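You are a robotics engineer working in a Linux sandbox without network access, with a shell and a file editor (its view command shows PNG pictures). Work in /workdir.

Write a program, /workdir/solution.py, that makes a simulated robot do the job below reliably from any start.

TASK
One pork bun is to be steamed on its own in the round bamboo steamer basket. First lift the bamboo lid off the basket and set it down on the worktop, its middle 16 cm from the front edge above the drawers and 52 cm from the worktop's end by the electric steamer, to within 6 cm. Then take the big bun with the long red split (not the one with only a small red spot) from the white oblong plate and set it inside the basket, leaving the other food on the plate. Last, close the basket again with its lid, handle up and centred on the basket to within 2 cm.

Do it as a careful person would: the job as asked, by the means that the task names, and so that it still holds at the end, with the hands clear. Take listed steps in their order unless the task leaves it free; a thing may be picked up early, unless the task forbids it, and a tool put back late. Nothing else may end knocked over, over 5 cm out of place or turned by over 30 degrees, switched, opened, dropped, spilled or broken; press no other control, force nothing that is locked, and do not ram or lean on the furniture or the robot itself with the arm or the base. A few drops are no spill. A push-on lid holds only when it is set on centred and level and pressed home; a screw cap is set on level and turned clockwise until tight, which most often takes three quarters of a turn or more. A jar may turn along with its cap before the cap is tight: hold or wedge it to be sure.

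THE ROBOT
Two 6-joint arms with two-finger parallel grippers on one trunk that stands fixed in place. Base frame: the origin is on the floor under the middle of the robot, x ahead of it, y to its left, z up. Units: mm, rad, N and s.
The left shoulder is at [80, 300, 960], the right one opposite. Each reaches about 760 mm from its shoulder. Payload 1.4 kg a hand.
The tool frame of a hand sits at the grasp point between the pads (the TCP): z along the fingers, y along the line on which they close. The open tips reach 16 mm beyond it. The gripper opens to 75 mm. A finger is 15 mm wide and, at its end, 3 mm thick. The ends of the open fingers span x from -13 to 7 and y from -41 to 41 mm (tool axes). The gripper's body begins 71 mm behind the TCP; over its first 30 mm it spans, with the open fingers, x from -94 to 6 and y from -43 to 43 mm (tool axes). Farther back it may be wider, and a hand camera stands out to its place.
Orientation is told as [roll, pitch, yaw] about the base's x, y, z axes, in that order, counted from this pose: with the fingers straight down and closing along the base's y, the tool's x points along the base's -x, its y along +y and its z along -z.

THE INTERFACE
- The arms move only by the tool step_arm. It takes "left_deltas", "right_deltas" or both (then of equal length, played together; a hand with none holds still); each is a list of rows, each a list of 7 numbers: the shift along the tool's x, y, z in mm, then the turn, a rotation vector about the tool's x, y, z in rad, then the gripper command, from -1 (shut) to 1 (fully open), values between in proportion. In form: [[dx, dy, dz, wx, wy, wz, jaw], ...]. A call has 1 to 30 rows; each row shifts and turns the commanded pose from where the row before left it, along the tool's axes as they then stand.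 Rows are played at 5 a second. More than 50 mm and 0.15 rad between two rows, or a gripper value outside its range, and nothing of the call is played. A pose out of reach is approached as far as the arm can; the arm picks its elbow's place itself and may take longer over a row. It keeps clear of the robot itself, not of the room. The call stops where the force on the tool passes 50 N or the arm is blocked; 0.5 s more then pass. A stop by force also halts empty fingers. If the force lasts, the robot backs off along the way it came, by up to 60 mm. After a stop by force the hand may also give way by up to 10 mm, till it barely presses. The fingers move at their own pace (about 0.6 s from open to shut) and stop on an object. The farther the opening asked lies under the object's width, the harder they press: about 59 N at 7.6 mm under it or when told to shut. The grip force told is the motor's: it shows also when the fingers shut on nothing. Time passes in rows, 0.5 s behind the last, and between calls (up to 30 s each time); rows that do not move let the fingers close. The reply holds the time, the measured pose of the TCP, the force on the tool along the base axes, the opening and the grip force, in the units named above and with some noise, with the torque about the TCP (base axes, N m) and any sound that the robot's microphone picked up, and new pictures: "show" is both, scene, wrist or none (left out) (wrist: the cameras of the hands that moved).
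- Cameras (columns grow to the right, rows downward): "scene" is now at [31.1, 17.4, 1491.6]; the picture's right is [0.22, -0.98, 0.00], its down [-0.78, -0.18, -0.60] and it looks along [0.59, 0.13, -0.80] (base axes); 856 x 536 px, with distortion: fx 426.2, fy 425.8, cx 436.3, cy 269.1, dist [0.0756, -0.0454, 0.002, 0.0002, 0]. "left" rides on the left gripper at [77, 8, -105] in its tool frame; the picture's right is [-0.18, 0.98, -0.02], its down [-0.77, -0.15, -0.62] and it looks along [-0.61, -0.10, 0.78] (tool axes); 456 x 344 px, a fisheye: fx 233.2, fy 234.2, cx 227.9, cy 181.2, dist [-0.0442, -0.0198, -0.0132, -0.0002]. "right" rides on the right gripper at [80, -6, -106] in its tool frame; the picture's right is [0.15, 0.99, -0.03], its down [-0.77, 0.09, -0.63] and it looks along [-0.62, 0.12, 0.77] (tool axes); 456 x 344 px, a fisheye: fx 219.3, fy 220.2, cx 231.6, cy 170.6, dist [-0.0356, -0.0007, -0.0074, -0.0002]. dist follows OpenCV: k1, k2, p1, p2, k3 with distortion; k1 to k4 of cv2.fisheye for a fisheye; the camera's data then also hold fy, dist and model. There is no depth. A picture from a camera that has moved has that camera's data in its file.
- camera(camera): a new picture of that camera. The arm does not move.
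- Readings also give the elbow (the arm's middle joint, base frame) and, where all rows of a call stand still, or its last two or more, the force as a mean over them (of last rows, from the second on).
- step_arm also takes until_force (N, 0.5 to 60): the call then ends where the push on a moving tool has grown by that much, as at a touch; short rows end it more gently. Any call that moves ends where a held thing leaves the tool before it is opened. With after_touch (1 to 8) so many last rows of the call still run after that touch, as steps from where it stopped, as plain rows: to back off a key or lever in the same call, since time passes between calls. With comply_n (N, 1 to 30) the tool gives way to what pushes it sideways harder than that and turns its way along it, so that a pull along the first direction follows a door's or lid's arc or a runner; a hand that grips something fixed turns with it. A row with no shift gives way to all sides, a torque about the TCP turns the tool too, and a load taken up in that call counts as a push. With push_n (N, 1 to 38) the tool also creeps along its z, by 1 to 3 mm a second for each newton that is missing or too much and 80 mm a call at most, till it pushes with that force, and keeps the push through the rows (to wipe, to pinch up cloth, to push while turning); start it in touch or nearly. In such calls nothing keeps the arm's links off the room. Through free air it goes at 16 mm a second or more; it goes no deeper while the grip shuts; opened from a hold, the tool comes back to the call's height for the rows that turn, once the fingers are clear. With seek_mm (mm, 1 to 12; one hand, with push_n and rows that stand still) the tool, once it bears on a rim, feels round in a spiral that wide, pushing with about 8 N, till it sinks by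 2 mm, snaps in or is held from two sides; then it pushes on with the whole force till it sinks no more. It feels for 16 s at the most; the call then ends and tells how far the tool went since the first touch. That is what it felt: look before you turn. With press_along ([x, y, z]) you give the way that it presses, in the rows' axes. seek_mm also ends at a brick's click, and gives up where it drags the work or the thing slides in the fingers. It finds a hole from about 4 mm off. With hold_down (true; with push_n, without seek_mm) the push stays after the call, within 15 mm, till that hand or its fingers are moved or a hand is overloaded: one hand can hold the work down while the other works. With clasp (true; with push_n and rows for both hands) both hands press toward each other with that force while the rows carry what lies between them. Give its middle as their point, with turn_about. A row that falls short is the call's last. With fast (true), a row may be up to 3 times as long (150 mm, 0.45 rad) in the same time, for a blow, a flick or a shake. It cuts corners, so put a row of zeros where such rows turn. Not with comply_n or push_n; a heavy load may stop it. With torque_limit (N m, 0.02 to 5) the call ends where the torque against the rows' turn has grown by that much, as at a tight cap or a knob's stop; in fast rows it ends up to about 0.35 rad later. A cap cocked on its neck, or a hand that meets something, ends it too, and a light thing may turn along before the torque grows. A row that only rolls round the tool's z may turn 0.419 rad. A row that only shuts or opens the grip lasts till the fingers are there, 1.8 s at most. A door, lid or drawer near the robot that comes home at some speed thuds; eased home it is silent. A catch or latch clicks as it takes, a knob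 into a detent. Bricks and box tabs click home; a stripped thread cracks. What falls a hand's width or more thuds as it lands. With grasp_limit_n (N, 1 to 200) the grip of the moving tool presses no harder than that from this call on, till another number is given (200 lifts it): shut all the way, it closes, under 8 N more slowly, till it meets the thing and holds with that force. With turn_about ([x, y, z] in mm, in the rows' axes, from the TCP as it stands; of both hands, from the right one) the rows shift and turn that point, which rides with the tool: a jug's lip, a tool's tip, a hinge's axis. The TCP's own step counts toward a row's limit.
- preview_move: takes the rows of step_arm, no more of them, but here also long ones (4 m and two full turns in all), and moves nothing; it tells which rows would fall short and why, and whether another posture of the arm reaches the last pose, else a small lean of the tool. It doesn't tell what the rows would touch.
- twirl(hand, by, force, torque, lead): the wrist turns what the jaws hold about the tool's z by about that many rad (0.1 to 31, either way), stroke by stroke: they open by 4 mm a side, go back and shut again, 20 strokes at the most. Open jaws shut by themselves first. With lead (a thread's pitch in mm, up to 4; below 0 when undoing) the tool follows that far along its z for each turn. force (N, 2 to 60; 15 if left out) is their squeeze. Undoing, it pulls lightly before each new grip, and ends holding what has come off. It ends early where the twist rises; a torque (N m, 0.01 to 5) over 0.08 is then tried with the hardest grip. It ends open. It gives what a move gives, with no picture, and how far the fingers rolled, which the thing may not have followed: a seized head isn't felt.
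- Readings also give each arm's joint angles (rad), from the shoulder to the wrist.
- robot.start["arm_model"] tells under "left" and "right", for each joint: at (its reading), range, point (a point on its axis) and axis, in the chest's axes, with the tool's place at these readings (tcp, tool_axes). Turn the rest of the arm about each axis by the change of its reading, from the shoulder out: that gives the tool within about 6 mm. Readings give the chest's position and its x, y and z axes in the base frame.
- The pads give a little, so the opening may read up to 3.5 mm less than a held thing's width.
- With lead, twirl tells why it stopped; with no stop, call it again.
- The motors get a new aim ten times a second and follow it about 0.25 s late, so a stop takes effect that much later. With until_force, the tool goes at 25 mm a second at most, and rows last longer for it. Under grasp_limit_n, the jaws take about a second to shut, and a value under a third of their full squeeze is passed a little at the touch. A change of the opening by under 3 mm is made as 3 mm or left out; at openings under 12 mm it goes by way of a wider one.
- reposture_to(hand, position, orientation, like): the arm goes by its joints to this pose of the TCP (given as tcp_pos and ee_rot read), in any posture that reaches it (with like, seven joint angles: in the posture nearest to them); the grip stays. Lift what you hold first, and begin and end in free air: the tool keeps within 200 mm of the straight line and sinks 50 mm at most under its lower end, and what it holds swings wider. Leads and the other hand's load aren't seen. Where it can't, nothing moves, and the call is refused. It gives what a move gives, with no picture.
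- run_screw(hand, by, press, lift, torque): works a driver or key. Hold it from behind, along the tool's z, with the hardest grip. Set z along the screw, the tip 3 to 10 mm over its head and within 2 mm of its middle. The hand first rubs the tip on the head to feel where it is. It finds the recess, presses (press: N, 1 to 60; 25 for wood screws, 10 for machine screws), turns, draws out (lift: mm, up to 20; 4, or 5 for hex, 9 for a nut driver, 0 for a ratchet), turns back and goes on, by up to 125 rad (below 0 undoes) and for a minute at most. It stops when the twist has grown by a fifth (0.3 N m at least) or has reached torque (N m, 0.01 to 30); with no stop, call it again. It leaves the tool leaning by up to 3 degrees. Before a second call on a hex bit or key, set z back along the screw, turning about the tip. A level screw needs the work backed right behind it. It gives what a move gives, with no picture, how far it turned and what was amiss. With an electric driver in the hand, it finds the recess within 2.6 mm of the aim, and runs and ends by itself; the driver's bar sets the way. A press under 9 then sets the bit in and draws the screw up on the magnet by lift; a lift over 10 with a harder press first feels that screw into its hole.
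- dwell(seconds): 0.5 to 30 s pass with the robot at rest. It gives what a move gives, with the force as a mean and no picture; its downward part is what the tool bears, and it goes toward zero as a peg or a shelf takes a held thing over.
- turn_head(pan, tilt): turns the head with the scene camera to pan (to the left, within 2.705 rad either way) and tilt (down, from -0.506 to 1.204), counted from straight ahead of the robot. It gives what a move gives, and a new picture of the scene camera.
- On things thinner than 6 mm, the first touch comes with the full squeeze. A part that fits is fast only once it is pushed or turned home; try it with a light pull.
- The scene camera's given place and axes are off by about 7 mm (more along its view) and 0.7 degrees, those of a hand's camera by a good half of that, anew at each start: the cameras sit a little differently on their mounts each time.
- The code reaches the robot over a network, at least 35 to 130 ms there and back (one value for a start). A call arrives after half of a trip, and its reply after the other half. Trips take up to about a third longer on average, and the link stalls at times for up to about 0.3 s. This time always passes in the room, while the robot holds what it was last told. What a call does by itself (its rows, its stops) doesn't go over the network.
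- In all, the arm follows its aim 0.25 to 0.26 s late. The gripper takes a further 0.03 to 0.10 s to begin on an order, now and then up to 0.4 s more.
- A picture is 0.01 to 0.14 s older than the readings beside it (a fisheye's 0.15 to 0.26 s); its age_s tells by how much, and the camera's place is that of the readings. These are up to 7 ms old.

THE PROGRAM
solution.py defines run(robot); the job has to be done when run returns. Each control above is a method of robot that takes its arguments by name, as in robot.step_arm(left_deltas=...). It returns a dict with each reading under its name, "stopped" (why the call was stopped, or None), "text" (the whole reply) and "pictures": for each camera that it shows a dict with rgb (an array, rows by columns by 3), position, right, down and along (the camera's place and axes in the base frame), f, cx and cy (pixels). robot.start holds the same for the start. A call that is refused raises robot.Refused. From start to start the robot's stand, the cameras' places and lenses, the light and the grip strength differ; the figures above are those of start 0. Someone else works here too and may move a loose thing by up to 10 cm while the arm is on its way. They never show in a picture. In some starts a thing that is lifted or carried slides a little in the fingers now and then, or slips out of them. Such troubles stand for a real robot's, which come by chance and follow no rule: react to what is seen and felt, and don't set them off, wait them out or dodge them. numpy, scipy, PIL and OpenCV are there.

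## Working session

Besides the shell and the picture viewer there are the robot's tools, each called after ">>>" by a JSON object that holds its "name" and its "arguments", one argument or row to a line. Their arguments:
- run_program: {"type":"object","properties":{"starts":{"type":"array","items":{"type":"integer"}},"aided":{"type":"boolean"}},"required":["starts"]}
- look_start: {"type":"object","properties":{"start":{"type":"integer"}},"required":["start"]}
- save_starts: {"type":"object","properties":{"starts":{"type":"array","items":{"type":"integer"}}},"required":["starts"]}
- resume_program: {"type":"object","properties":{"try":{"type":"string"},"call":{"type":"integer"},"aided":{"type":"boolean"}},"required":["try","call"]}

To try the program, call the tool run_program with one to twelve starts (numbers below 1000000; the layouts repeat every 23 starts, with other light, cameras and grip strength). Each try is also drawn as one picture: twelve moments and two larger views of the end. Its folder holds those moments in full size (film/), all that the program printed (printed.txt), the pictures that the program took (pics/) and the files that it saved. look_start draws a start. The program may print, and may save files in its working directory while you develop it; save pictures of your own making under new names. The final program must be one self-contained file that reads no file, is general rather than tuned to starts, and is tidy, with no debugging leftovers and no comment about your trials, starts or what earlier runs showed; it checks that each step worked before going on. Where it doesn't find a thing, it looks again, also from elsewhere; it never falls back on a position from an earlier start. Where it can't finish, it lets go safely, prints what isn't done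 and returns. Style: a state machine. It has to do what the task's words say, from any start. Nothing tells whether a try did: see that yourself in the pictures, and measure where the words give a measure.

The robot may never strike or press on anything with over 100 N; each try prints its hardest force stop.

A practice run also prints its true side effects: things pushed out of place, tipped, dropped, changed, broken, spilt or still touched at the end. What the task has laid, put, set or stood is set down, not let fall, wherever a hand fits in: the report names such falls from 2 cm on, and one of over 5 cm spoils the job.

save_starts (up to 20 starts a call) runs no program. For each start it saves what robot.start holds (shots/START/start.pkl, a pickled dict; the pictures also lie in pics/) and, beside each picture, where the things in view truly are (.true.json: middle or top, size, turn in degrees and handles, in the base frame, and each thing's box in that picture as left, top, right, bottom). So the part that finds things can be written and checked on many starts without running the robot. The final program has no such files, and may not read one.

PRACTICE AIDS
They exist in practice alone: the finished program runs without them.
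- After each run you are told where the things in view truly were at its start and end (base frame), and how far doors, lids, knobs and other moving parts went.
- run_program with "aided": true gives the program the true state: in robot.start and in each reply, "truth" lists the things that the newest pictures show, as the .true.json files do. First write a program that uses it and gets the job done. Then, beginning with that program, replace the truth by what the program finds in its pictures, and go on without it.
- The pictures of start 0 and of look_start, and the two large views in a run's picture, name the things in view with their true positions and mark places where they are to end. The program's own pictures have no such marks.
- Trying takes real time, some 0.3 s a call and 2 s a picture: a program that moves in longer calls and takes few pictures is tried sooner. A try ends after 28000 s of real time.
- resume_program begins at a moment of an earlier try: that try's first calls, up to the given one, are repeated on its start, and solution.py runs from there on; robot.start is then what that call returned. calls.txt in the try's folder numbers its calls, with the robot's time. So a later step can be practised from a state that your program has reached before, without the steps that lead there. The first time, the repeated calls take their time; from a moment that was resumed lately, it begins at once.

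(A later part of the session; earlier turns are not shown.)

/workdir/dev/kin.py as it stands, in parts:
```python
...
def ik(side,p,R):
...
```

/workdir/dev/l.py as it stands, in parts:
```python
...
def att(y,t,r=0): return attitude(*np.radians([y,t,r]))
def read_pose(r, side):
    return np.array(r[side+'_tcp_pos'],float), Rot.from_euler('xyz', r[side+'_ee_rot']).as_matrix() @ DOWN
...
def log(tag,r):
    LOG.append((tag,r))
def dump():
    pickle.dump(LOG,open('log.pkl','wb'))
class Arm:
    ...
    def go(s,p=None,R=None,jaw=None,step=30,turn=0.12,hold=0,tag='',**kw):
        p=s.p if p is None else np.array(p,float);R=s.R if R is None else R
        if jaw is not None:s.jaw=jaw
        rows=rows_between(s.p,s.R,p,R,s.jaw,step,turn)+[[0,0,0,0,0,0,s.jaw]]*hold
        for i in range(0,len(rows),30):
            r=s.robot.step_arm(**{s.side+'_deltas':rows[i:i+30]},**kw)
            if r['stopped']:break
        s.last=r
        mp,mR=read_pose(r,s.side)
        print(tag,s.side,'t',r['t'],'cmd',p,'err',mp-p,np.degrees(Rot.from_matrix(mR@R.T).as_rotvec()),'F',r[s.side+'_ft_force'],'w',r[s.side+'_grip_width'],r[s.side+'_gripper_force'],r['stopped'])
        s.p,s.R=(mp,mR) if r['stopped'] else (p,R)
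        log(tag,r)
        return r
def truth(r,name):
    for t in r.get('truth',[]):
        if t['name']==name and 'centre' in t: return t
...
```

```bash
cd /workdir && cat >> dev/kin.py <<'E'
def ok(side,p,R,dmax=513):
    q,d=ik(side,np.array(p,float),R)
    return d<dmax and abs(q[4])<1.5 and abs(q[6])<2.0 and 0.08<q[5]<3.06 and q[3]<3.0
def pathok(side,p0,R0,p1,R1):
    w=Rot.from_matrix(R0.T@R1).as_rotvec()
    return all(ok(side,p0+(p1-p0)*f,R0@Rot.from_rotvec(w*f).as_matrix()) for f in np.linspace(0.05,1,20))
E
python3 - <<'E'
s=open('/workdir/dev/lib0.py').read()
s=s.replace("        if jaw is not None:s.jaw=jaw\n","        if not pathok(s.side,s.p,s.R,p,R):\n            print(tag,'UNREACHABLE',ik(s.side,p,R));return s.last\n        if jaw is not None:s.jaw=jaw\n")
open('/workdir/dev/lib0.py','w').write(s)
E
cat > dev/e2.py <<'E'
def run(robot):
    L=Arm(robot,'left');R=Arm(robot,'right')
    log('start',robot.start)
    L.go(L.p+[0,0,120],tag='up')
    R.go(R.p+[0,0,120],tag='up')
    L.go([250,520,1030],att(30,10),tag='park')
    R.go([250,-520,1030],att(-30,10),tag='park')
    r=robot.turn_head(pan=0.0,tilt=0.8);log('head',r)
    R.go([400,-250,1150],att(30,70),tag='pre')
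    R.go([330,80,1200],att(90,90,0),show='scene',tag='side1')
    R.go([330,80,1200],att(90,90,-45),show='scene',tag='side2')
    R.go([330,80,1200],att(90,90,45),show='scene',tag='side3')
    R.go([500,-200,1080],att(10,50),tag='back')
    R.go([620,-60,1050],att(22,55),show='both',tag='bun1')
    R.go([660,-42,1000],att(22,55),show='both',tag='bun2')
    R.go([675,-36,970],att(22,55),show='both',tag='bun3')
    R.go([675,-36,950],att(22,55),show='both',tag='bun4')
    R.go([620,-100,1000],att(18,70,0),tag='r0')
    R.go([660,-90,970],att(18,75,90),show='both',tag='rim1')
    R.go([620,-100,1000],att(18,70,0),tag='r0')
    R.go([660,-90,970],att(18,75,-90),show='both',tag='rim2')
    R.go([620,-100,1000],att(18,70,0),tag='r0')
    R.go([400,-350,1030],att(0,30),tag='back')
    L.go([400,300,1080],att(0,45),tag='lid0')
    L.go([480,127,1080],att(0,45),show='both',tag='lid1')
    L.go([520,127,1060],att(0,45),show='both',tag='lid2')
    L.go([525,127,1040],att(0,45),show='both',tag='lid3')
    L.go([525,127,1028],att(0,45),show='both',tag='lid4')
    L.go([480,127,1080],att(0,45),tag='lid1')
    L.go([400,300,1080],att(0,45),tag='lid0')
    R.go([450,-100,1060],att(50,55),tag='a')
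    R.go([500,60,1030],att(60,58),show='both',tag='lidside')
    dump()
E
cat dev/lib0.py dev/kin.py > dev/l.py; cat dev/l.py dev/e2.py > solution.py
```

```text
(no output)
```

>>> {"name": "run_program", "arguments": {
  "starts": [0],
  "aided": true
}}

```text
start 0: the program ran to its end; ended at 61 s after 29 calls; force stops 0; side effects: none; picture: runs/004_start0/film.png
truly, at the start (base frame, mm): bamboo basket lid middle [542.0, 127.0, 991.0], turned -90.0 degrees; front worktop strip top [514.0, -453.0, 902.0], turned -90.0 degrees; split pork bun middle [720.0, -17.0, 925.0]; bamboo steamer middle [542.0, 127.0, 938.0], turned -90.0 degrees; top middle unit pan drawer middle [624.0, -455.0, 772.0], slid to 0.0 (shut 0.0, open 475.0); top left unit drawer middle [630.0, 95.0, 772.0], slid to 0.0 (shut 0.0, open 475.0); steamer timer knob middle [724.0, 250.0, 975.0], turned to 0.0 degrees (shut 0.0, open 270.0); keep-warm button middle [731.0, 197.0, 957.0], slid to -0.0 (shut 0.0, open 2.0); shumai dumpling middle [720.0, -131.0, 920.0]
truly, at the end (base frame, mm): bamboo basket lid middle [542.0, 127.0, 991.0], turned -90.0 degrees; split pork bun middle [720.0, -17.0, 925.0]; bamboo steamer middle [542.0, 127.0, 938.0], turned -90.0 degrees; start button middle [730.0, 162.0, 957.0], slid to -0.0 (shut 0.0, open 2.0); keep-warm button middle [731.0, 197.0, 957.0], slid to -0.0 (shut 0.0, open 2.0); top left unit drawer middle [630.0, 95.0, 772.0], slid to 0.0 (shut 0.0, open 475.0); steamer timer knob middle [724.0, 250.0, 975.0], turned to 0.0 degrees (shut 0.0, open 270.0); oblong dumpling plate middle [752.0, -65.0, 914.0], turned -88.0 degrees; round pork bun middle [778.0, -19.0, 924.0]; shumai dumpling middle [720.0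, -131.0, 920.0]; shumai dumpling middle [748.0, -140.0, 919.0]; left browning dial middle [845.0, -18.0, 1010.0], turned to 48.0 degrees (shut 0.0, open 240.0); shumai dumpling middle [781.0, -139.0, 920.0]; left reheat button middle [850.0, -8.0, 954.0], slid to -0.0 (shut 0.0, open 2.0); left frozen button middle [851.0, -40.0, 954.0], slid to -0.0 (shut 0.0, open 2.0); left stop button middle [852.0, -72.0, 954.0], slid to -0.0 (shut 0.0, open 2.0)
truly, parts that move: top middle unit pan drawer slides from 0 (shut) to 475 (open) mm: 0 at the start, 0 to 0 on the way, 0 at the end; top left unit drawer slides from 0 (shut) to 475 (open) mm: 0 at the start, 0 to 0 on the way, 0 at the end; steamer timer knob turns from 0 (shut) to 270 (open) degrees: 0 at the start, 0 to 0 on the way, 0 at the end; keep-warm button slides from 0 (shut) to 2 (open) mm: -0 at the start, -0 to -0 on the way, -0 at the end; start button slides from 0 (shut) to 2 (open) mm: -0 at the start, -0 to -0 on the way, -0 at the end; right browning dial turns from 0 (shut) to 240 (open) degrees: 48 at the start, 48 to 48 on the way, 48 at the end; right stop button slides from 0 (shut) to 2 (open) mm: -0 at the start, -0 to -0 on the way, -0 at the end; left browning dial turns from 0 (shut) to 240 (open) degrees: 48 at the start, 48 to 48 on the way, 48 at the end
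 0.55  0.1 ] F [6.3, 2.5, 3.8] w 75.0 0.0 None
side3 right t 20.1 cmd [ 330.   80. 1200.] err [-2.8 -0.4  1.6] [ 0.01 -0.26 -0.16] F [-1.7, -0.7, -0.2] w 75.0 0.1 None
back right t 23.3 cmd [ 500. -200. 1080.] err [-4.2  1.1  3.1] [0.71 0.45 0.32] F [-2.0, 1.0, 0.3] w 75.0 0.0 None
bun1 right t 25.3 cmd [ 620.  -60. 1050.] err [ 1.2 -4.2  4.5] [ 0.17 -0.06 -0.61] F [-11.2, -5.3, -6.4] w 75.0 0.0 None
bun2 right t 26.5 cmd [ 660.  -42. 1000.] err [-0.3 -4.8  6.8] [ 0.04  0.26 -0.61] F [-7.8, -4.1, -1.8] w 75.0 0.0 None
bun3 right t 27.5 cmd [675. -36. 970.] err [-2.  -4.3  2.6] [-0.28  0.87 -0.54] F [-9.9, -5.2, -2.1] w 75.0 0.1 None
bun4 right t 28.3 cmd [675. -36. 950.] err [ -0.9  -3.1 -12.8] [-0.45  1.23 -0.58] F [11.9, 5.1, 0.7] w 75.0 0.0 None
r0 right t 29.8 cmd [ 620. -100. 1000.] err [-0.3  3.9 -3.8] [0.17 0.7  0.44] F [7.9, 2.7, 0.8] w 75.0 0.0 None
rim1 right t 33.1 cmd [660. -90. 970.] err [-0.3  3.   8.6] [-0.09 -0.63  0.61] F [3.6, 0.3, 2.6] w 75.0 0.1 None
r0 right t 36.6 cmd [ 620. -100. 1000.] err [ 1.1 -0.9 -7.3] [0.19 0.58 0.04] F [1.0, -1.4, -2.3] w 75.0 0.0 None
rim2 right t 39.9 cmd [660. -90. 970.] err [ 1.7 -2.   8.5] [ 0.63 -0.46 -0.4 ] F [1.4, 0.5, 2.1] w 75.0 0.1 None
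r0 right t 43.3 cmd [ 620. -100. 1000.] err [ 1.6  2.3 -3.3] [-0.55 -0.2  -0.02] F [2.6, 1.6, -1.9] w 75.0 0.1 None
back right t 46.3 cmd [ 400. -350. 1030.] err [ 0.  -0.3 -2.8] [0.15 0.72 0.09] F [3.1, 1.6, 0.1] w 75.0 0.0 None
lid0 left t 48.9 cmd [ 400.  300. 1080.] err [1.  0.9 0.8] [-0.12  0.08 -0.12] F [1.5, -0.1, 3.4] w 75.0 0.0 None
lid1 left t 50.9 cmd [ 480.  127. 1080.] err [-0.2  0.6  1.5] [-0.44 -0.32 -0.45] F [-6.0, 5.2, -5.0] w 75.0 0.0 None
lid2 left t 51.9 cmd [ 520.  127. 1060.] err [-3.4  0.4 -1.6] [0.08 0.31 0.08] F [-6.1, 2.2, -3.3] w 75.0 0.1 None
lid3 left t 52.7 cmd [ 525.  127. 1040.] err [-0.7 -1.3  5.8] [-0.28 -0.61  0.12] F [-3.1, 0.3, 1.4] w 75.0 0.0 None
lid4 left t 53.5 cmd [ 525.  127. 1028.] err [-0.4 -1.5  1.9] [-0.08 -0.09  0.15] F [-0.2, -1.7, 2.0] w 75.0 0.2 None
lid1 left t 54.7 cmd [ 480.  127. 1080.] err [ 2.3  0.8 -7.7] [ 0.17  0.82 -0.35] F [-0.3, 1.5, -3.0] w 75.0 0.1 None
lid0 left t 56.7 cmd [ 400.  300. 1080.] err [ 2.3 -0.5  1.2] [ 0.   -0.21  0.06] F [3.5, -1.3, 3.2] w 75.0 0.1 None
a right t 59.1 cmd [ 450. -100. 1060.] err [-3.2 -2.  -2.3] [-0.37  0.8  -0.38] F [-5.0, -3.1, -2.9] w 75.0 0.1 None
lidside right t 60.9 cmd [ 500.   60. 1030.] err [-3.1 -1.   3.8] [-0.01  0.01  0.22] F [-9.6, -6.3, -4.0] w 75.0 0.2 None
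```

```bash
cd /workdir && cat > dev/view.py <<'E'
import pickle,sys,cv2,numpy as np
def load(run):
    return pickle.load(open(f'runs/{run}/log.pkl','rb'))
def grid(ims,n):
    h=max(i.shape[0] for i in ims);w=max(i.shape[1] for i in ims)
    ims=[cv2.copyMakeBorder(i,0,h-i.shape[0],0,w-i.shape[1],0) for i in ims]
    while len(ims)%n: ims.append(np.zeros_like(ims[0]))
    return np.vstack([np.hstack(ims[i:i+n]) for i in range(0,len(ims),n)])
def bgr(p): return np.ascontiguousarray(p['rgb'][:,:,::-1])
def zoom(im,f): return cv2.resize(im,None,fx=f,fy=f,interpolation=cv2.INTER_CUBIC)
def label(im,t):
    im=np.ascontiguousarray(im);cv2.putText(im,str(t),(4,16),0,0.55,(0,0,0),3);cv2.putText(im,str(t),(4,16),0,0.55,(0,255,0),1);return im
E
python3 -c "
import sys;sys.path.insert(0,'dev')
from view import *
L=dict((t,r) for t,r in load('004_start0') if r['pictures'])
cv2.imwrite('tmp/a.png',grid([label(bgr(L[t]['pictures']['scene']),t) for t in ('head','side1','side2','side3')],2))
cv2.imwrite('tmp/b.png',grid([label(bgr(L[t]['pictures'][c])[::-1,::-1],t) for t,c in (('bun1','right'),('bun2','right'),('bun3','right'),('bun4','right'),('rim1','right'),('rim2','right'),('lidside','right'),('lid1','left'),('lid2','left'),('lid3','left'),('lid4','left'))],4))
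cv2.imwrite('tmp/c.png',grid([label(zoom(bgr(L[t]['pictures']['scene'])[130:400,x:x+300],2),t) for t,x in (('bun2',350),('bun4',350),('rim1',350),('rim2',350),('lid4',170),('lidside',250))],3))
"
```

```text
(no output)
```

View /workdir/tmp/a.png

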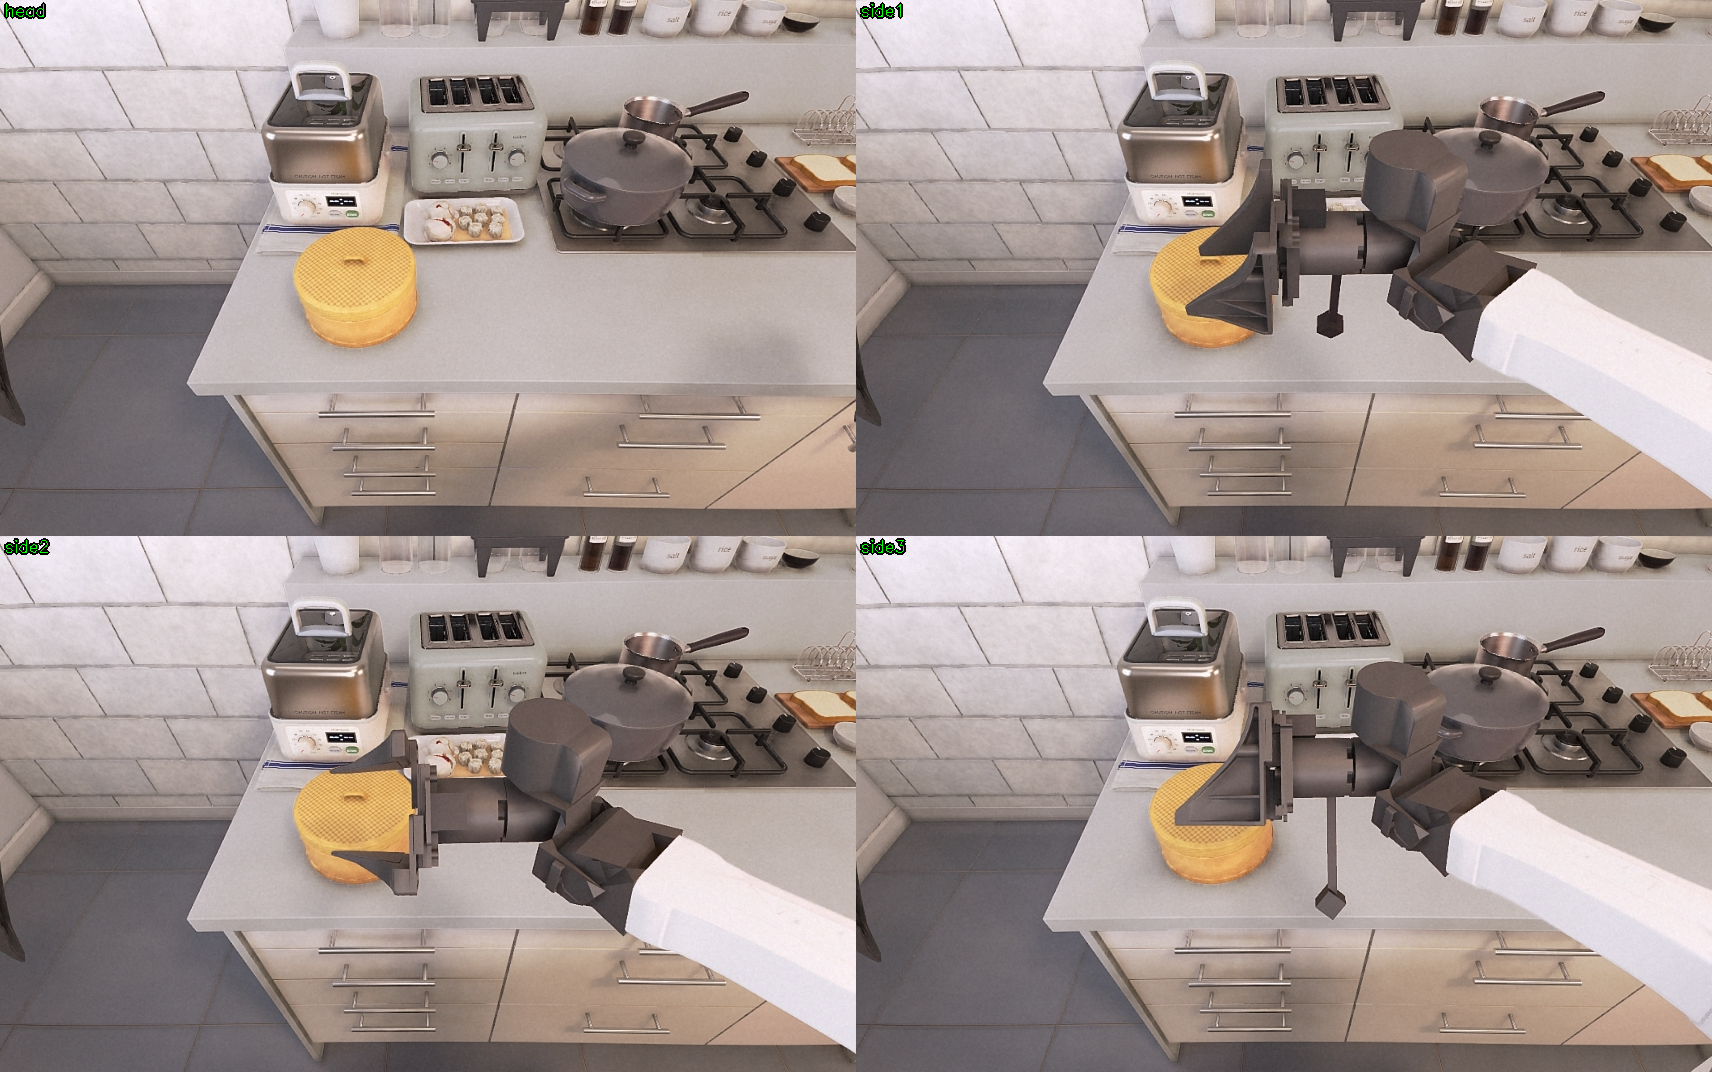

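View /workdir/tmp/b.png

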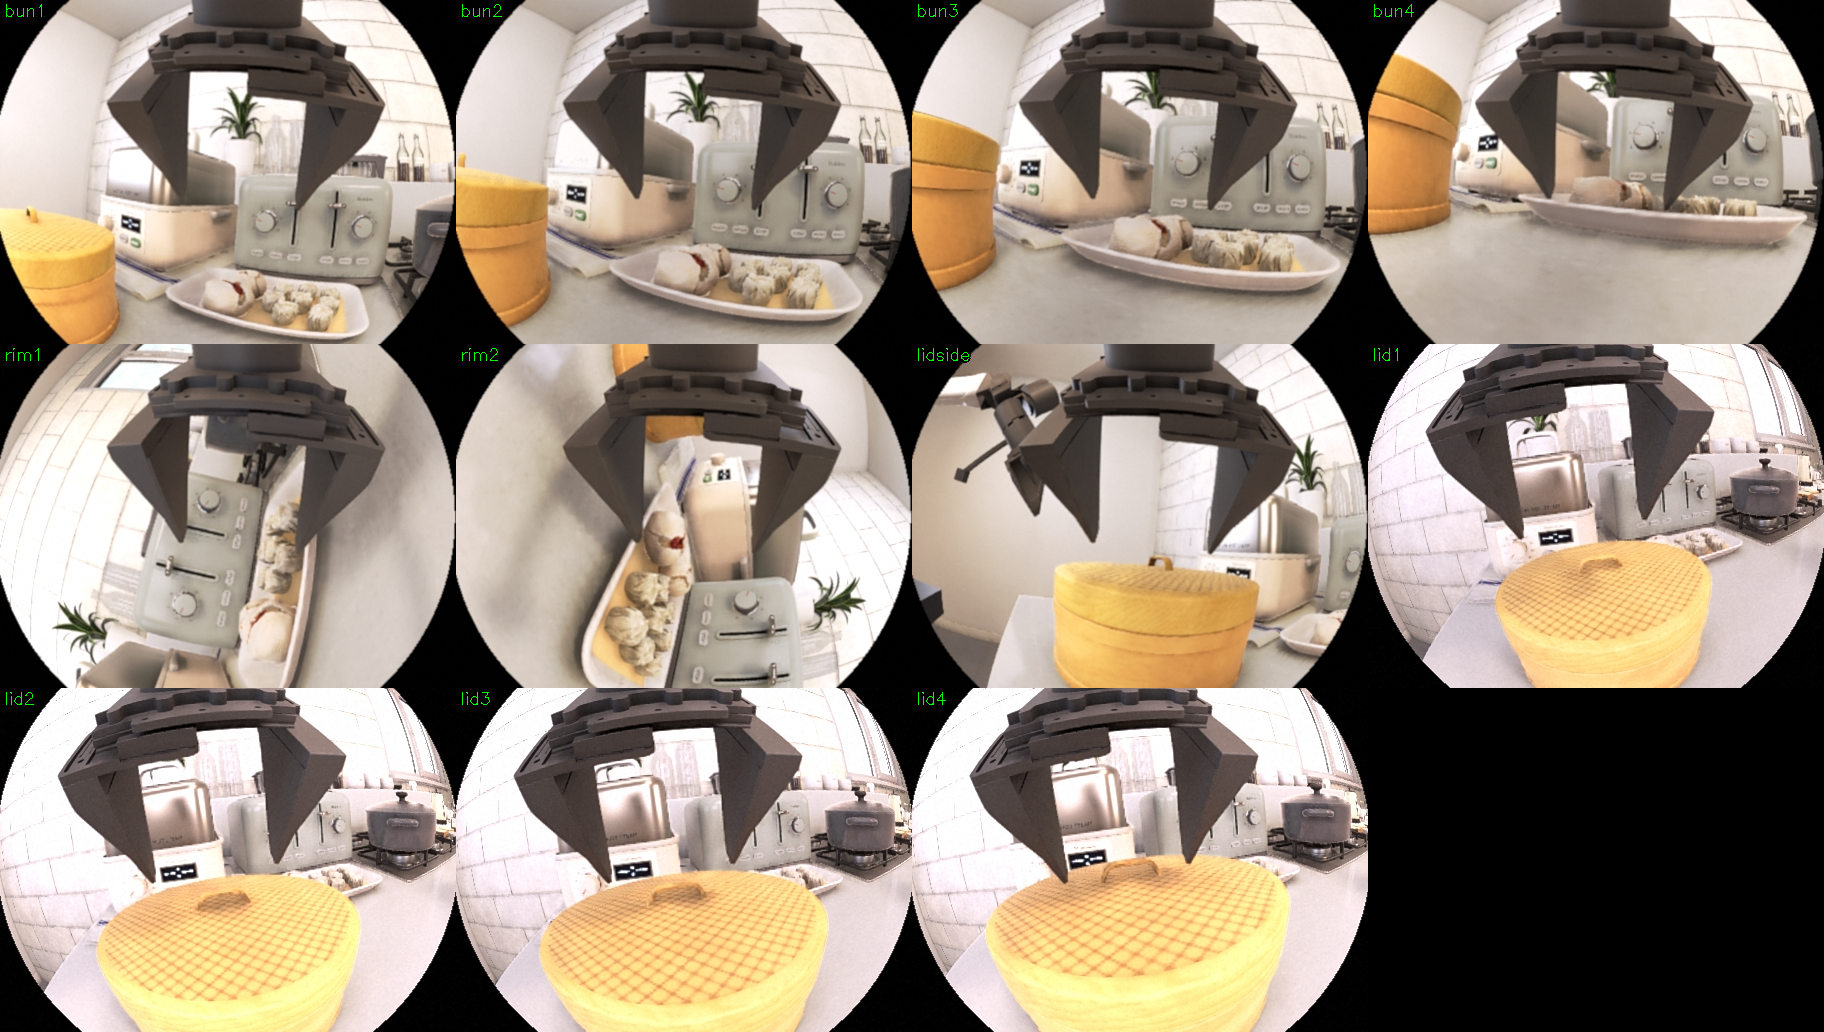

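View /workdir/tmp/c.png

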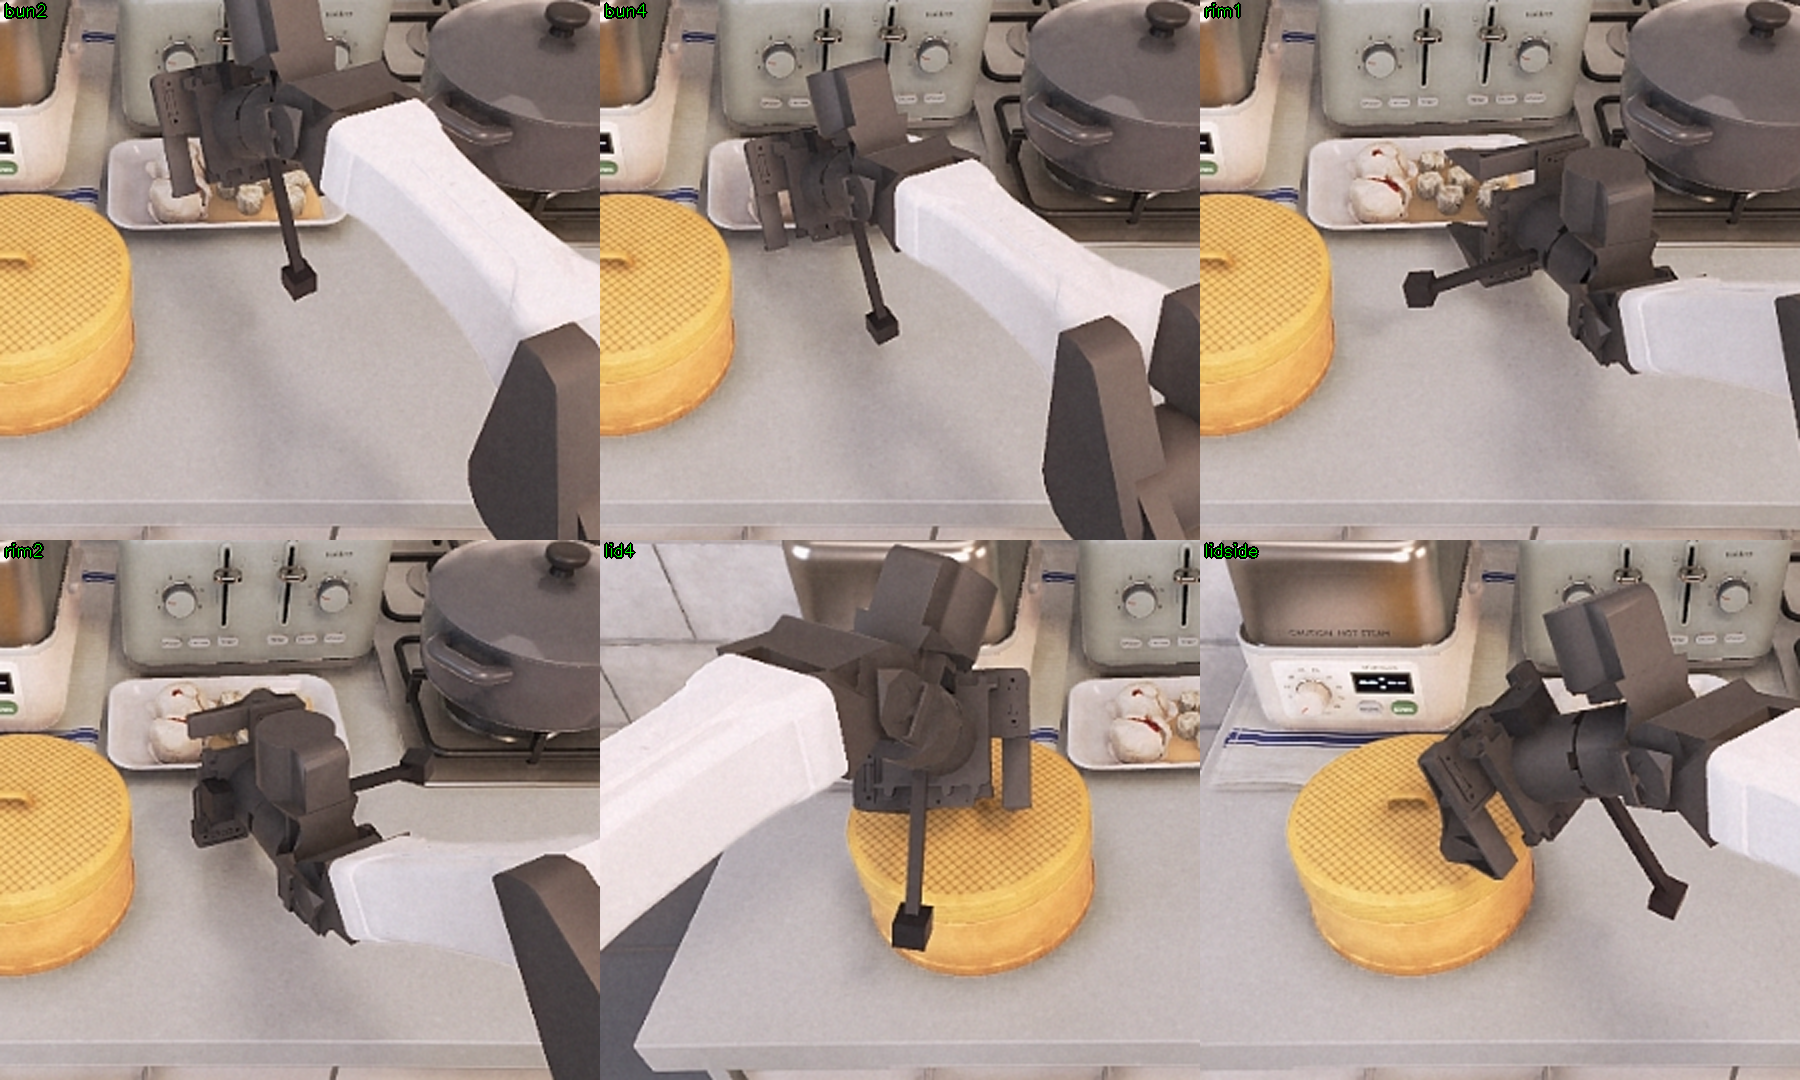

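```bash
cd /workdir && cat > dev/cam.py <<'E'
import numpy as np, cv2
from scipy.spatial.transform import Rotation as Rot
class Cam:
    def __init__(s,p):
        s.p=np.array(p['position'],float);s.R=Rot.from_matrix(np.array([p['right'],p['down'],p['along']]).T).as_matrix()
        s.f=np.array([p['f'],p['fy']]);s.c=np.array([p['cx'],p['cy']]);s.k=np.array(p['dist']);s.fish=p['model']=='fisheye';s.rgb=p['rgb']
    def proj(s,X,p=None,R=None):
        q=(np.asarray(X,float)-(s.p if p is None else p))@(s.R if R is None else R);k=s.k
        if s.fish:
            r=np.hypot(q[...,0],q[...,1])+1e-9;t=np.arctan2(r,q[...,2]);t2=t*t
            xy=q[...,:2]*(t*(1+t2*(k[0]+t2*(k[1]+t2*(k[2]+t2*k[3]))))/r)[...,None]
        else:
            x,y=q[...,0]/q[...,2],q[...,1]/q[...,2];r2=x*x+y*y;g=1+r2*(k[0]+r2*(k[1]+r2*k[4]))
            xy=np.stack([x*g+2*k[2]*x*y+k[3]*(r2+2*x*x),y*g+k[2]*(r2+2*y*y)+2*k[3]*x*y],-1)
        return xy*s.f+s.c
    def ray(s,uv):
        K=np.array([[s.f[0],0,s.c[0]],[0,s.f[1],s.c[1]],[0,0,1]]);uv=np.asarray(uv,float).reshape(-1,1,2)
        xy=(cv2.fisheye.undistortPoints(uv,K,s.k) if s.fish else cv2.undistortPoints(uv,K,s.k)).reshape(-1,2)
        d=np.c_[xy,np.ones(len(xy))]@s.R.T
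        return d/np.linalg.norm(d,axis=1)[:,None]
    def hit(s,uv,z):
        d=s.ray(uv);return s.p+d*((z-s.p[2])/d[:,2])[:,None]
E
python3 -c "
import sys;sys.path.insert(0,'dev')
from view import *;from cam import *
np.set_printoptions(precision=1,suppress=True)
L=dict((t,r) for t,r in load('004_start0') if r['pictures'])
r=L['bun2'];c=Cam(r['pictures']['right']);s=Cam(r['pictures']['scene'])
for t in r['truth']:
    if 'centre' in t: print(t['name'],t['centre'],{k:v for k,v in t.items() if 'box' in k or 'cam' in k},c.proj(t['centre']),s.proj(t['centre']))
s=Cam(L['head']['pictures']['scene'])
print(s.hit([[187,383],[855,385],[258,245],[553,252],[400,235],[410,195],[535,195]],902))
cv2.imwrite('tmp/a.png',grid([zoom(bgr(L['bun4']['pictures']['right'])[::-1,::-1][160:260,140:450],5),zoom(bgr(L['bun2']['pictures']['right'])[::-1,::-1][230:330,130:440],5)],1))
"
```

```text
bamboo basket lid [542.0, 127.0, 991.0] {} [454.3 170.7] [360.8 266.5]
split pork bun [720.0, -17.0, 925.0] {} [228.1  73.6] [444.7 227.8]
bamboo steamer [542.0, 127.0, 938.0] {} [453.4 113.5] [364.6 287.5]
shumai dumpling [720.0, -90.0, 920.0] {} [153.5  52.9] [479.6 229.6]
shumai dumpling [744.0, -69.0, 920.0] {} [170.4  65.7] [469.  222.2]
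shumai dumpling [720.0, -131.0, 920.0] {} [109.2  47.9] [499.3 229.6]
oblong dumpling plate [752.0, -65.0, 914.0] {} [173.5  63.8] [466.8 222. ]
shumai dumpling [751.0, -103.0, 921.0] {} [136.5  64.2] [484.8 219.8]
baking paper [750.0, -87.0, 909.0] {} [154.2  55.5] [476.9 224.4]
round pork bun [778.0, -19.0, 924.0] {} [204.6  86.5] [445.3 210.8]
shumai dumpling [748.0, -140.0, 919.0] {} [102.3  58.2] [502.2 221.4]
shumai dumpling [783.0, -74.0, 918.0] {} [159.4  75. ] [470.3 211.5]
shumai dumpling [790.0, -108.0, 919.0] {} [130.7  74. ] [485.6 209.2]
shumai dumpling [781.0, -139.0, 920.0] {} [105.1  70. ] [500.2 211.3]
left browning dial [845.0, -18.0, 1010.0] {} [182.4 156.5] [445.  159.2]
[[ 379.8  381.7  902. ]
 [ 379.5 -634.1  902. ]
 [ 691.3  366.3  902. ]
 [ 671.  -236.3  902. ]
 [ 723.3   77.7  902. ]
 [ 865.6   62.6  902. ]
 [ 864.9 -230.7  902. ]]
```

View /workdir/tmp/a.png

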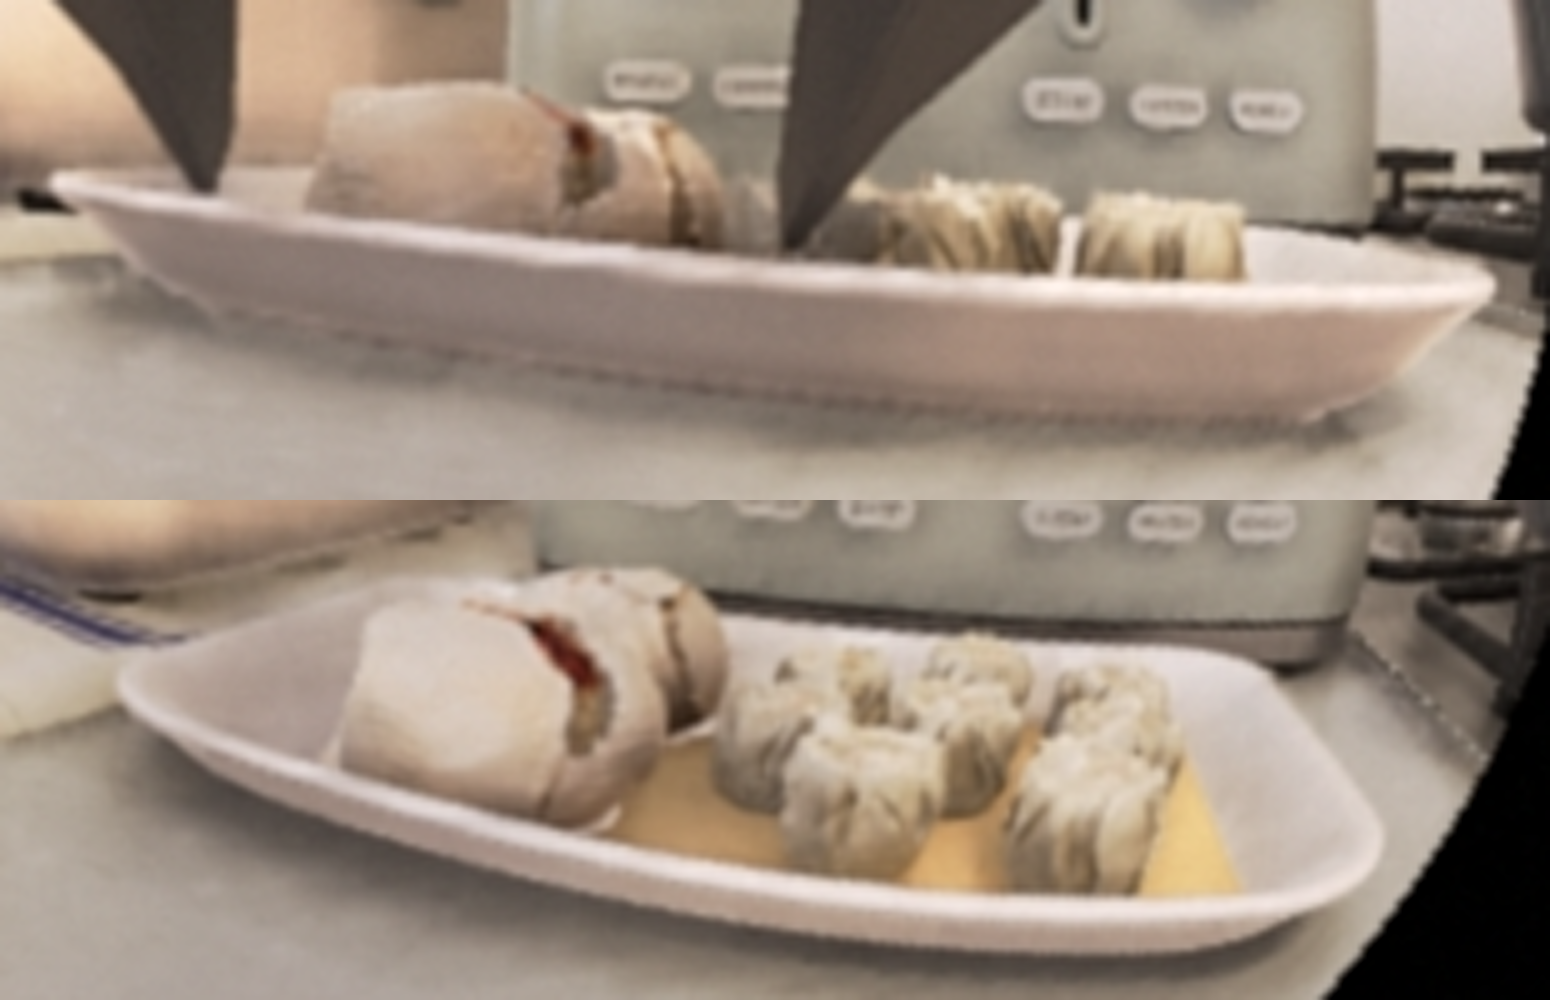

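```bash
cd /workdir && cat > dev/fit0.py <<'E'
from cam import *
from scipy.optimize import least_squares
from scipy.ndimage import map_coordinates
def yellowness(rgb):
    a=cv2.GaussianBlur(rgb.astype(np.float32),(0,0),0.8)
    return ((a[...,0]+a[...,1])/2-a[...,2])/(a.max(2)+25)
def outline(cam,seed,thr=0.24):
    y=yellowness(cam.rgb);m=cv2.morphologyEx((y>thr).astype(np.uint8),cv2.MORPH_OPEN,np.ones((5,5)))
    n,lab,st,_=cv2.connectedComponentsWithStats(m)
    k=1+np.argmax(st[1:,4])
    c=max(cv2.findContours((lab==k).astype(np.uint8),cv2.RETR_EXTERNAL,cv2.CHAIN_APPROX_NONE)[0],key=len)[:,0].astype(float)
    t=np.roll(c,-4,0)-np.roll(c,4,0);t/=np.linalg.norm(t,axis=1)[:,None]+1e-9;nrm=np.c_[-t[:,1],t[:,0]]
    c,nrm=c[::3],nrm[::3];s=np.arange(-4,4.1,0.25);P=c[:,None]+s[None,:,None]*nrm[:,None]
    a=cv2.GaussianBlur(cam.rgb.astype(np.float32),(0,0),0.8);y=(a[...,0]+a[...,1])/2-a[...,2]
    v=map_coordinates(y,[P[...,1],P[...,0]],order=1);g=v[:,:-6]-v[:,6:];i=g.argmax(1)+3
    out=map_coordinates(cam.rgb.max(2).astype(float),[P[:,-1,1],P[:,-1,0]],order=1)
    return P[np.arange(len(P)),i][out>(110 if cam.fish else 0)]
def miss(o,d,c,ax,prof):
    e1=np.cross(d,ax);e1/=np.linalg.norm(e1,axis=1)[:,None];e2=np.cross(d,e1);a=np.linspace(0,2*np.pi,120,endpoint=False)
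    n=e1[:,None]*np.cos(a)[None,:,None]+e2[:,None]*np.sin(a)[None,:,None]
    nz=n@ax;nr=np.sqrt(np.clip(1-nz**2,0,1))
    h=np.max([r*nr+z*nz for r,z in prof],0)
    return (n@(o-c)-h).max(1)
E
cat > tmp/t.py <<'E'
import sys;sys.path.insert(0,'dev')
from view import *;from fit0 import *;from l import read_pose
np.set_printoptions(precision=1,suppress=True)
L=dict((t,r) for t,r in load('004_start0') if r['pictures'])
V=[('lidside','right'),('lid1','left'),('lid2','left'),('lid3','left'),('lid4','left'),('head','scene'),('bun1','right'),('bun2','right')]
C=np.array([542,127,902.]);ims=[];D=[]
for t,k in V:
    c=Cam(L[t]['pictures'][k]);uv=outline(c,None);D.append((c,c.ray(uv),read_pose(L[t],k)[0] if k!='scene' else c.p))
    im=bgr(L[t]['pictures'][k])
    for u in uv: cv2.circle(im,tuple(np.round(u).astype(int)),1,(255,0,0),-1)
    if k!='scene':ims.append(im[::-1,::-1])
def res1(x,c,d,tcp,prof):
    R=Rot.from_rotvec(np.radians(x[3:])).as_matrix()
    return np.r_[miss(tcp+x[:3]+R@(c.p-tcp),d@R.T,C,np.array([0,0,1.]),prof),x[:3]/30,x[3:]/(10 if c.fish else .5)]
def res(x):
    prof=[(x[0],x[4]),(100,74),(100,x[1]),(60,x[2]),(20,x[3])]
    return np.concatenate([res1(x[5+6*i:11+6*i],*D[i],prof) for i in range(len(D))])
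s=least_squares(res,np.r_[100,94,100,102,2,np.zeros(6*len(D))],loss='cauchy',f_scale=1.0)
print(s.x[:5],np.median(abs(s.fun)));print(s.x[5:].reshape(-1,6))
cv2.imwrite('tmp/a.png',grid(ims,4))
E
time python3 tmp/t.py
```

```text
[100.1  97.3  93.2 106.2   3. ] 0.1924915547574102
[[ -4.9  -5.6   7.    0.2   0.8   0.2]
 [ -5.4   8.4  -8.9  -0.4   3.1   0.9]
 [ -8.7  -0.3  -7.7  -0.4   3.3  -0. ]
 [ -5.1   0.4  -5.1  -0.5   3.4   0. ]
 [ -3.8   0.6  -5.5  -0.5   3.3   0. ]
 [ -3.9 -10.1   6.2   0.1  -0.1  -0. ]
 [ -1.9  -1.9  10.1   1.2  -0.4   1. ]
 [ -1.4  -1.7   4.2   2.1  -0.2   0.8]]
real	0m10.434s
user	0m15.202s
sys	0m0.184s
```

View /workdir/tmp/a.png

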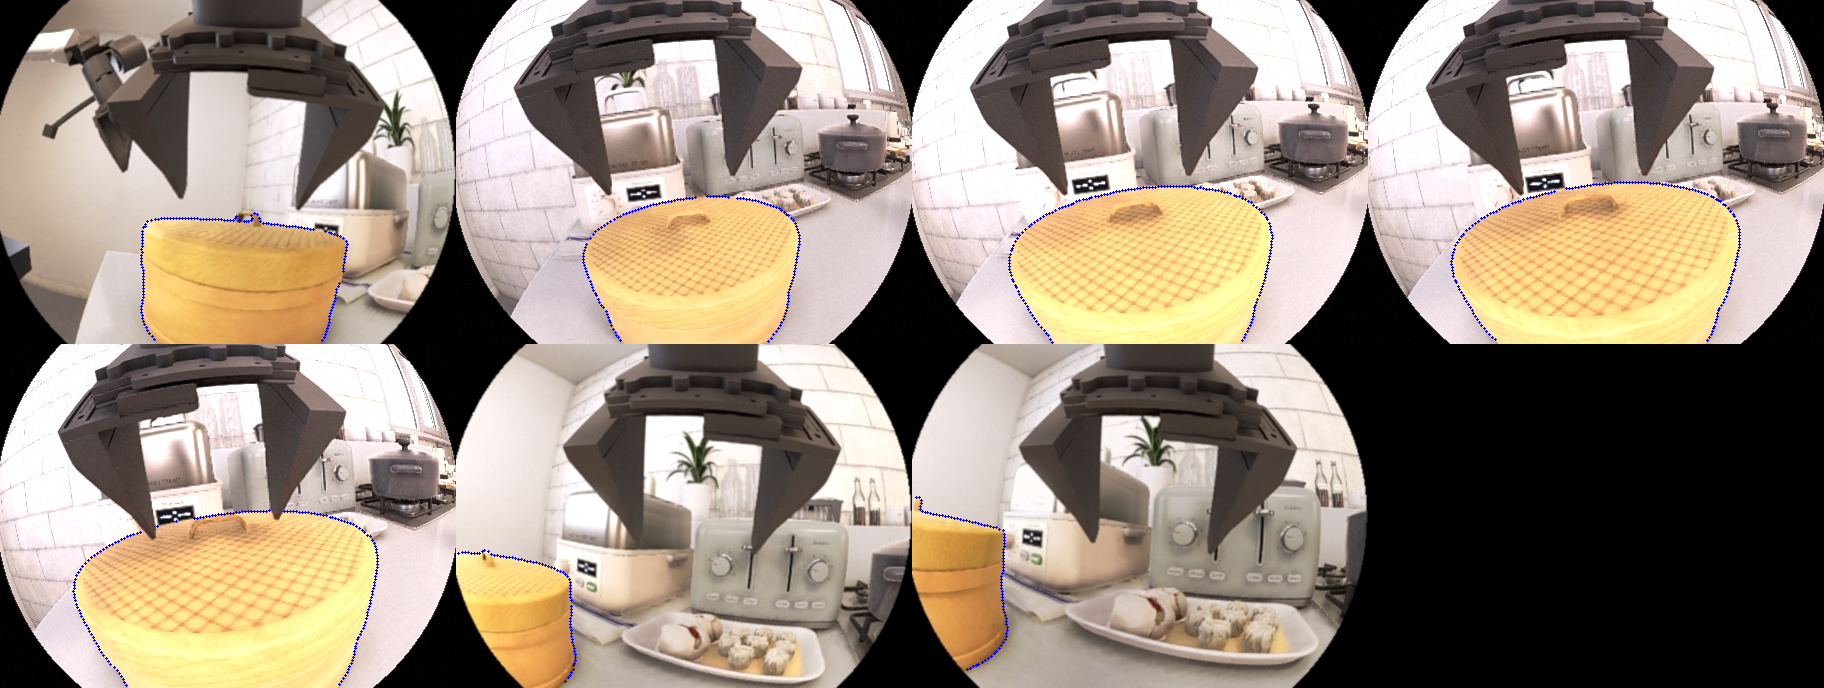

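```bash
cd /workdir && cat >> dev/lib0.py <<'E'
def show(r,*names):
    for n in names:
        t=truth(r,n)
        if t: print('     ',n,{k:v for k,v in t.items() if k in('centre','yaw','tilt','foot_top_z','top_z')})
E
cat > dev/e3.py <<'E'
def run(robot):
    L=Arm(robot,'left');R=Arm(robot,'right')
    P='oblong dumpling plate';B='split pork bun';D='bamboo basket lid';K='bamboo steamer'
    L.go(L.p+[0,0,120],tag='up')
    R.go(R.p+[0,0,120],tag='up')
    L.go([250,520,1030],att(30,10),tag='park')
    r=robot.turn_head(pan=0.0,tilt=0.8);log('head',r)
    R.go([500,-200,1030],att(5,50,0),tag='pre')
    A=att(4,50,90);z=A[:,2];G=np.array([678,-85,918.])
    R.go(G-60*z,A,jaw=-0.3,hold=2,show='both',tag='p1')
    R.go(G-25*z,hold=2,show='both',tag='p2')
    r=R.go(G+15*z,step=3,until_force=6,show='both',tag='p3');show(r,P,B)
    r=R.go(jaw=-1,hold=5,grasp_limit_n=20,show='both',tag='p4');show(r,P,B)
    r=R.go(R.p+[-60,0,3],step=8,hold=2,show='both',tag='p5');show(r,P,B)
    r=R.go(R.p+[-130,0,0],step=10,hold=2,show='both',tag='p6');show(r,P,B)
    r=R.go(R.p+[0,-150,0],step=10,hold=2,show='both',tag='p7');show(r,P,B)
    r=R.go(R.p+[0,-190,0],step=10,hold=2,show='both',tag='p8');show(r,P,B)
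    r=R.go(R.p+[0,340,0],step=12,hold=2,show='both',tag='p9');show(r,P,B)
    r=R.go(R.p+[180,0,0],step=10,hold=2,show='both',tag='p10');show(r,P,B)
    r=R.go(jaw=-0.5,hold=3,show='both',tag='p11');show(r,P,B)
    r=R.go(R.p-60*z,step=8,hold=2,show='both',tag='p12');show(r,P,B)
    R.go([400,-450,1030],att(0,50,0),tag='pre')
    L.go([400,300,1080],att(0,45),tag='lid0')
    L.go([520,127,1060],att(0,50),tag='lid2')
    L.go([541,127,1040],hold=2,show='both',tag='l1')
    r=L.go([541,127,1005],step=3,until_force=5,show='both',tag='l2');show(r,D,K)
    r=L.go(jaw=-1,hold=5,grasp_limit_n=30,show='both',tag='l3');show(r,D,K);p0=L.p.copy();R0=L.R.copy()
    r=L.go(L.p+[0,0,45],step=6,hold=2,show='both',tag='l4');show(r,D,K)
    r=L.go([530,-135,L.p[2]],att(-40,50),step=15,hold=2,show='both',tag='l5');show(r,D,K)
    r=L.go([530,-135,985],step=10,hold=2,show='both',tag='l6');show(r,D,K)
    r=L.go([530,-135,935],step=3,until_force=5,show='both',tag='l7');show(r,D,K)
    r=L.go([530,-135,p0[2]+45],step=10,hold=2,show='both',tag='l8');show(r,D,K)
    r=L.go(p0+[0,0,45],R0,step=15,hold=2,show='both',tag='l9');show(r,D,K)
    r=L.go(p0-[0,0,15],step=3,until_force=5,show='both',tag='l10');show(r,D,K)
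    r=L.go(jaw=1,hold=3,show='both',tag='l11');show(r,D,K)
    r=L.go(L.p+[-20,0,45],step=6,hold=2,show='both',tag='l12');show(r,D,K)
    dump()
E
cat dev/lib0.py dev/kin.py > dev/l.py; cat dev/l.py dev/e3.py > solution.py
```

```text
(no output)
```

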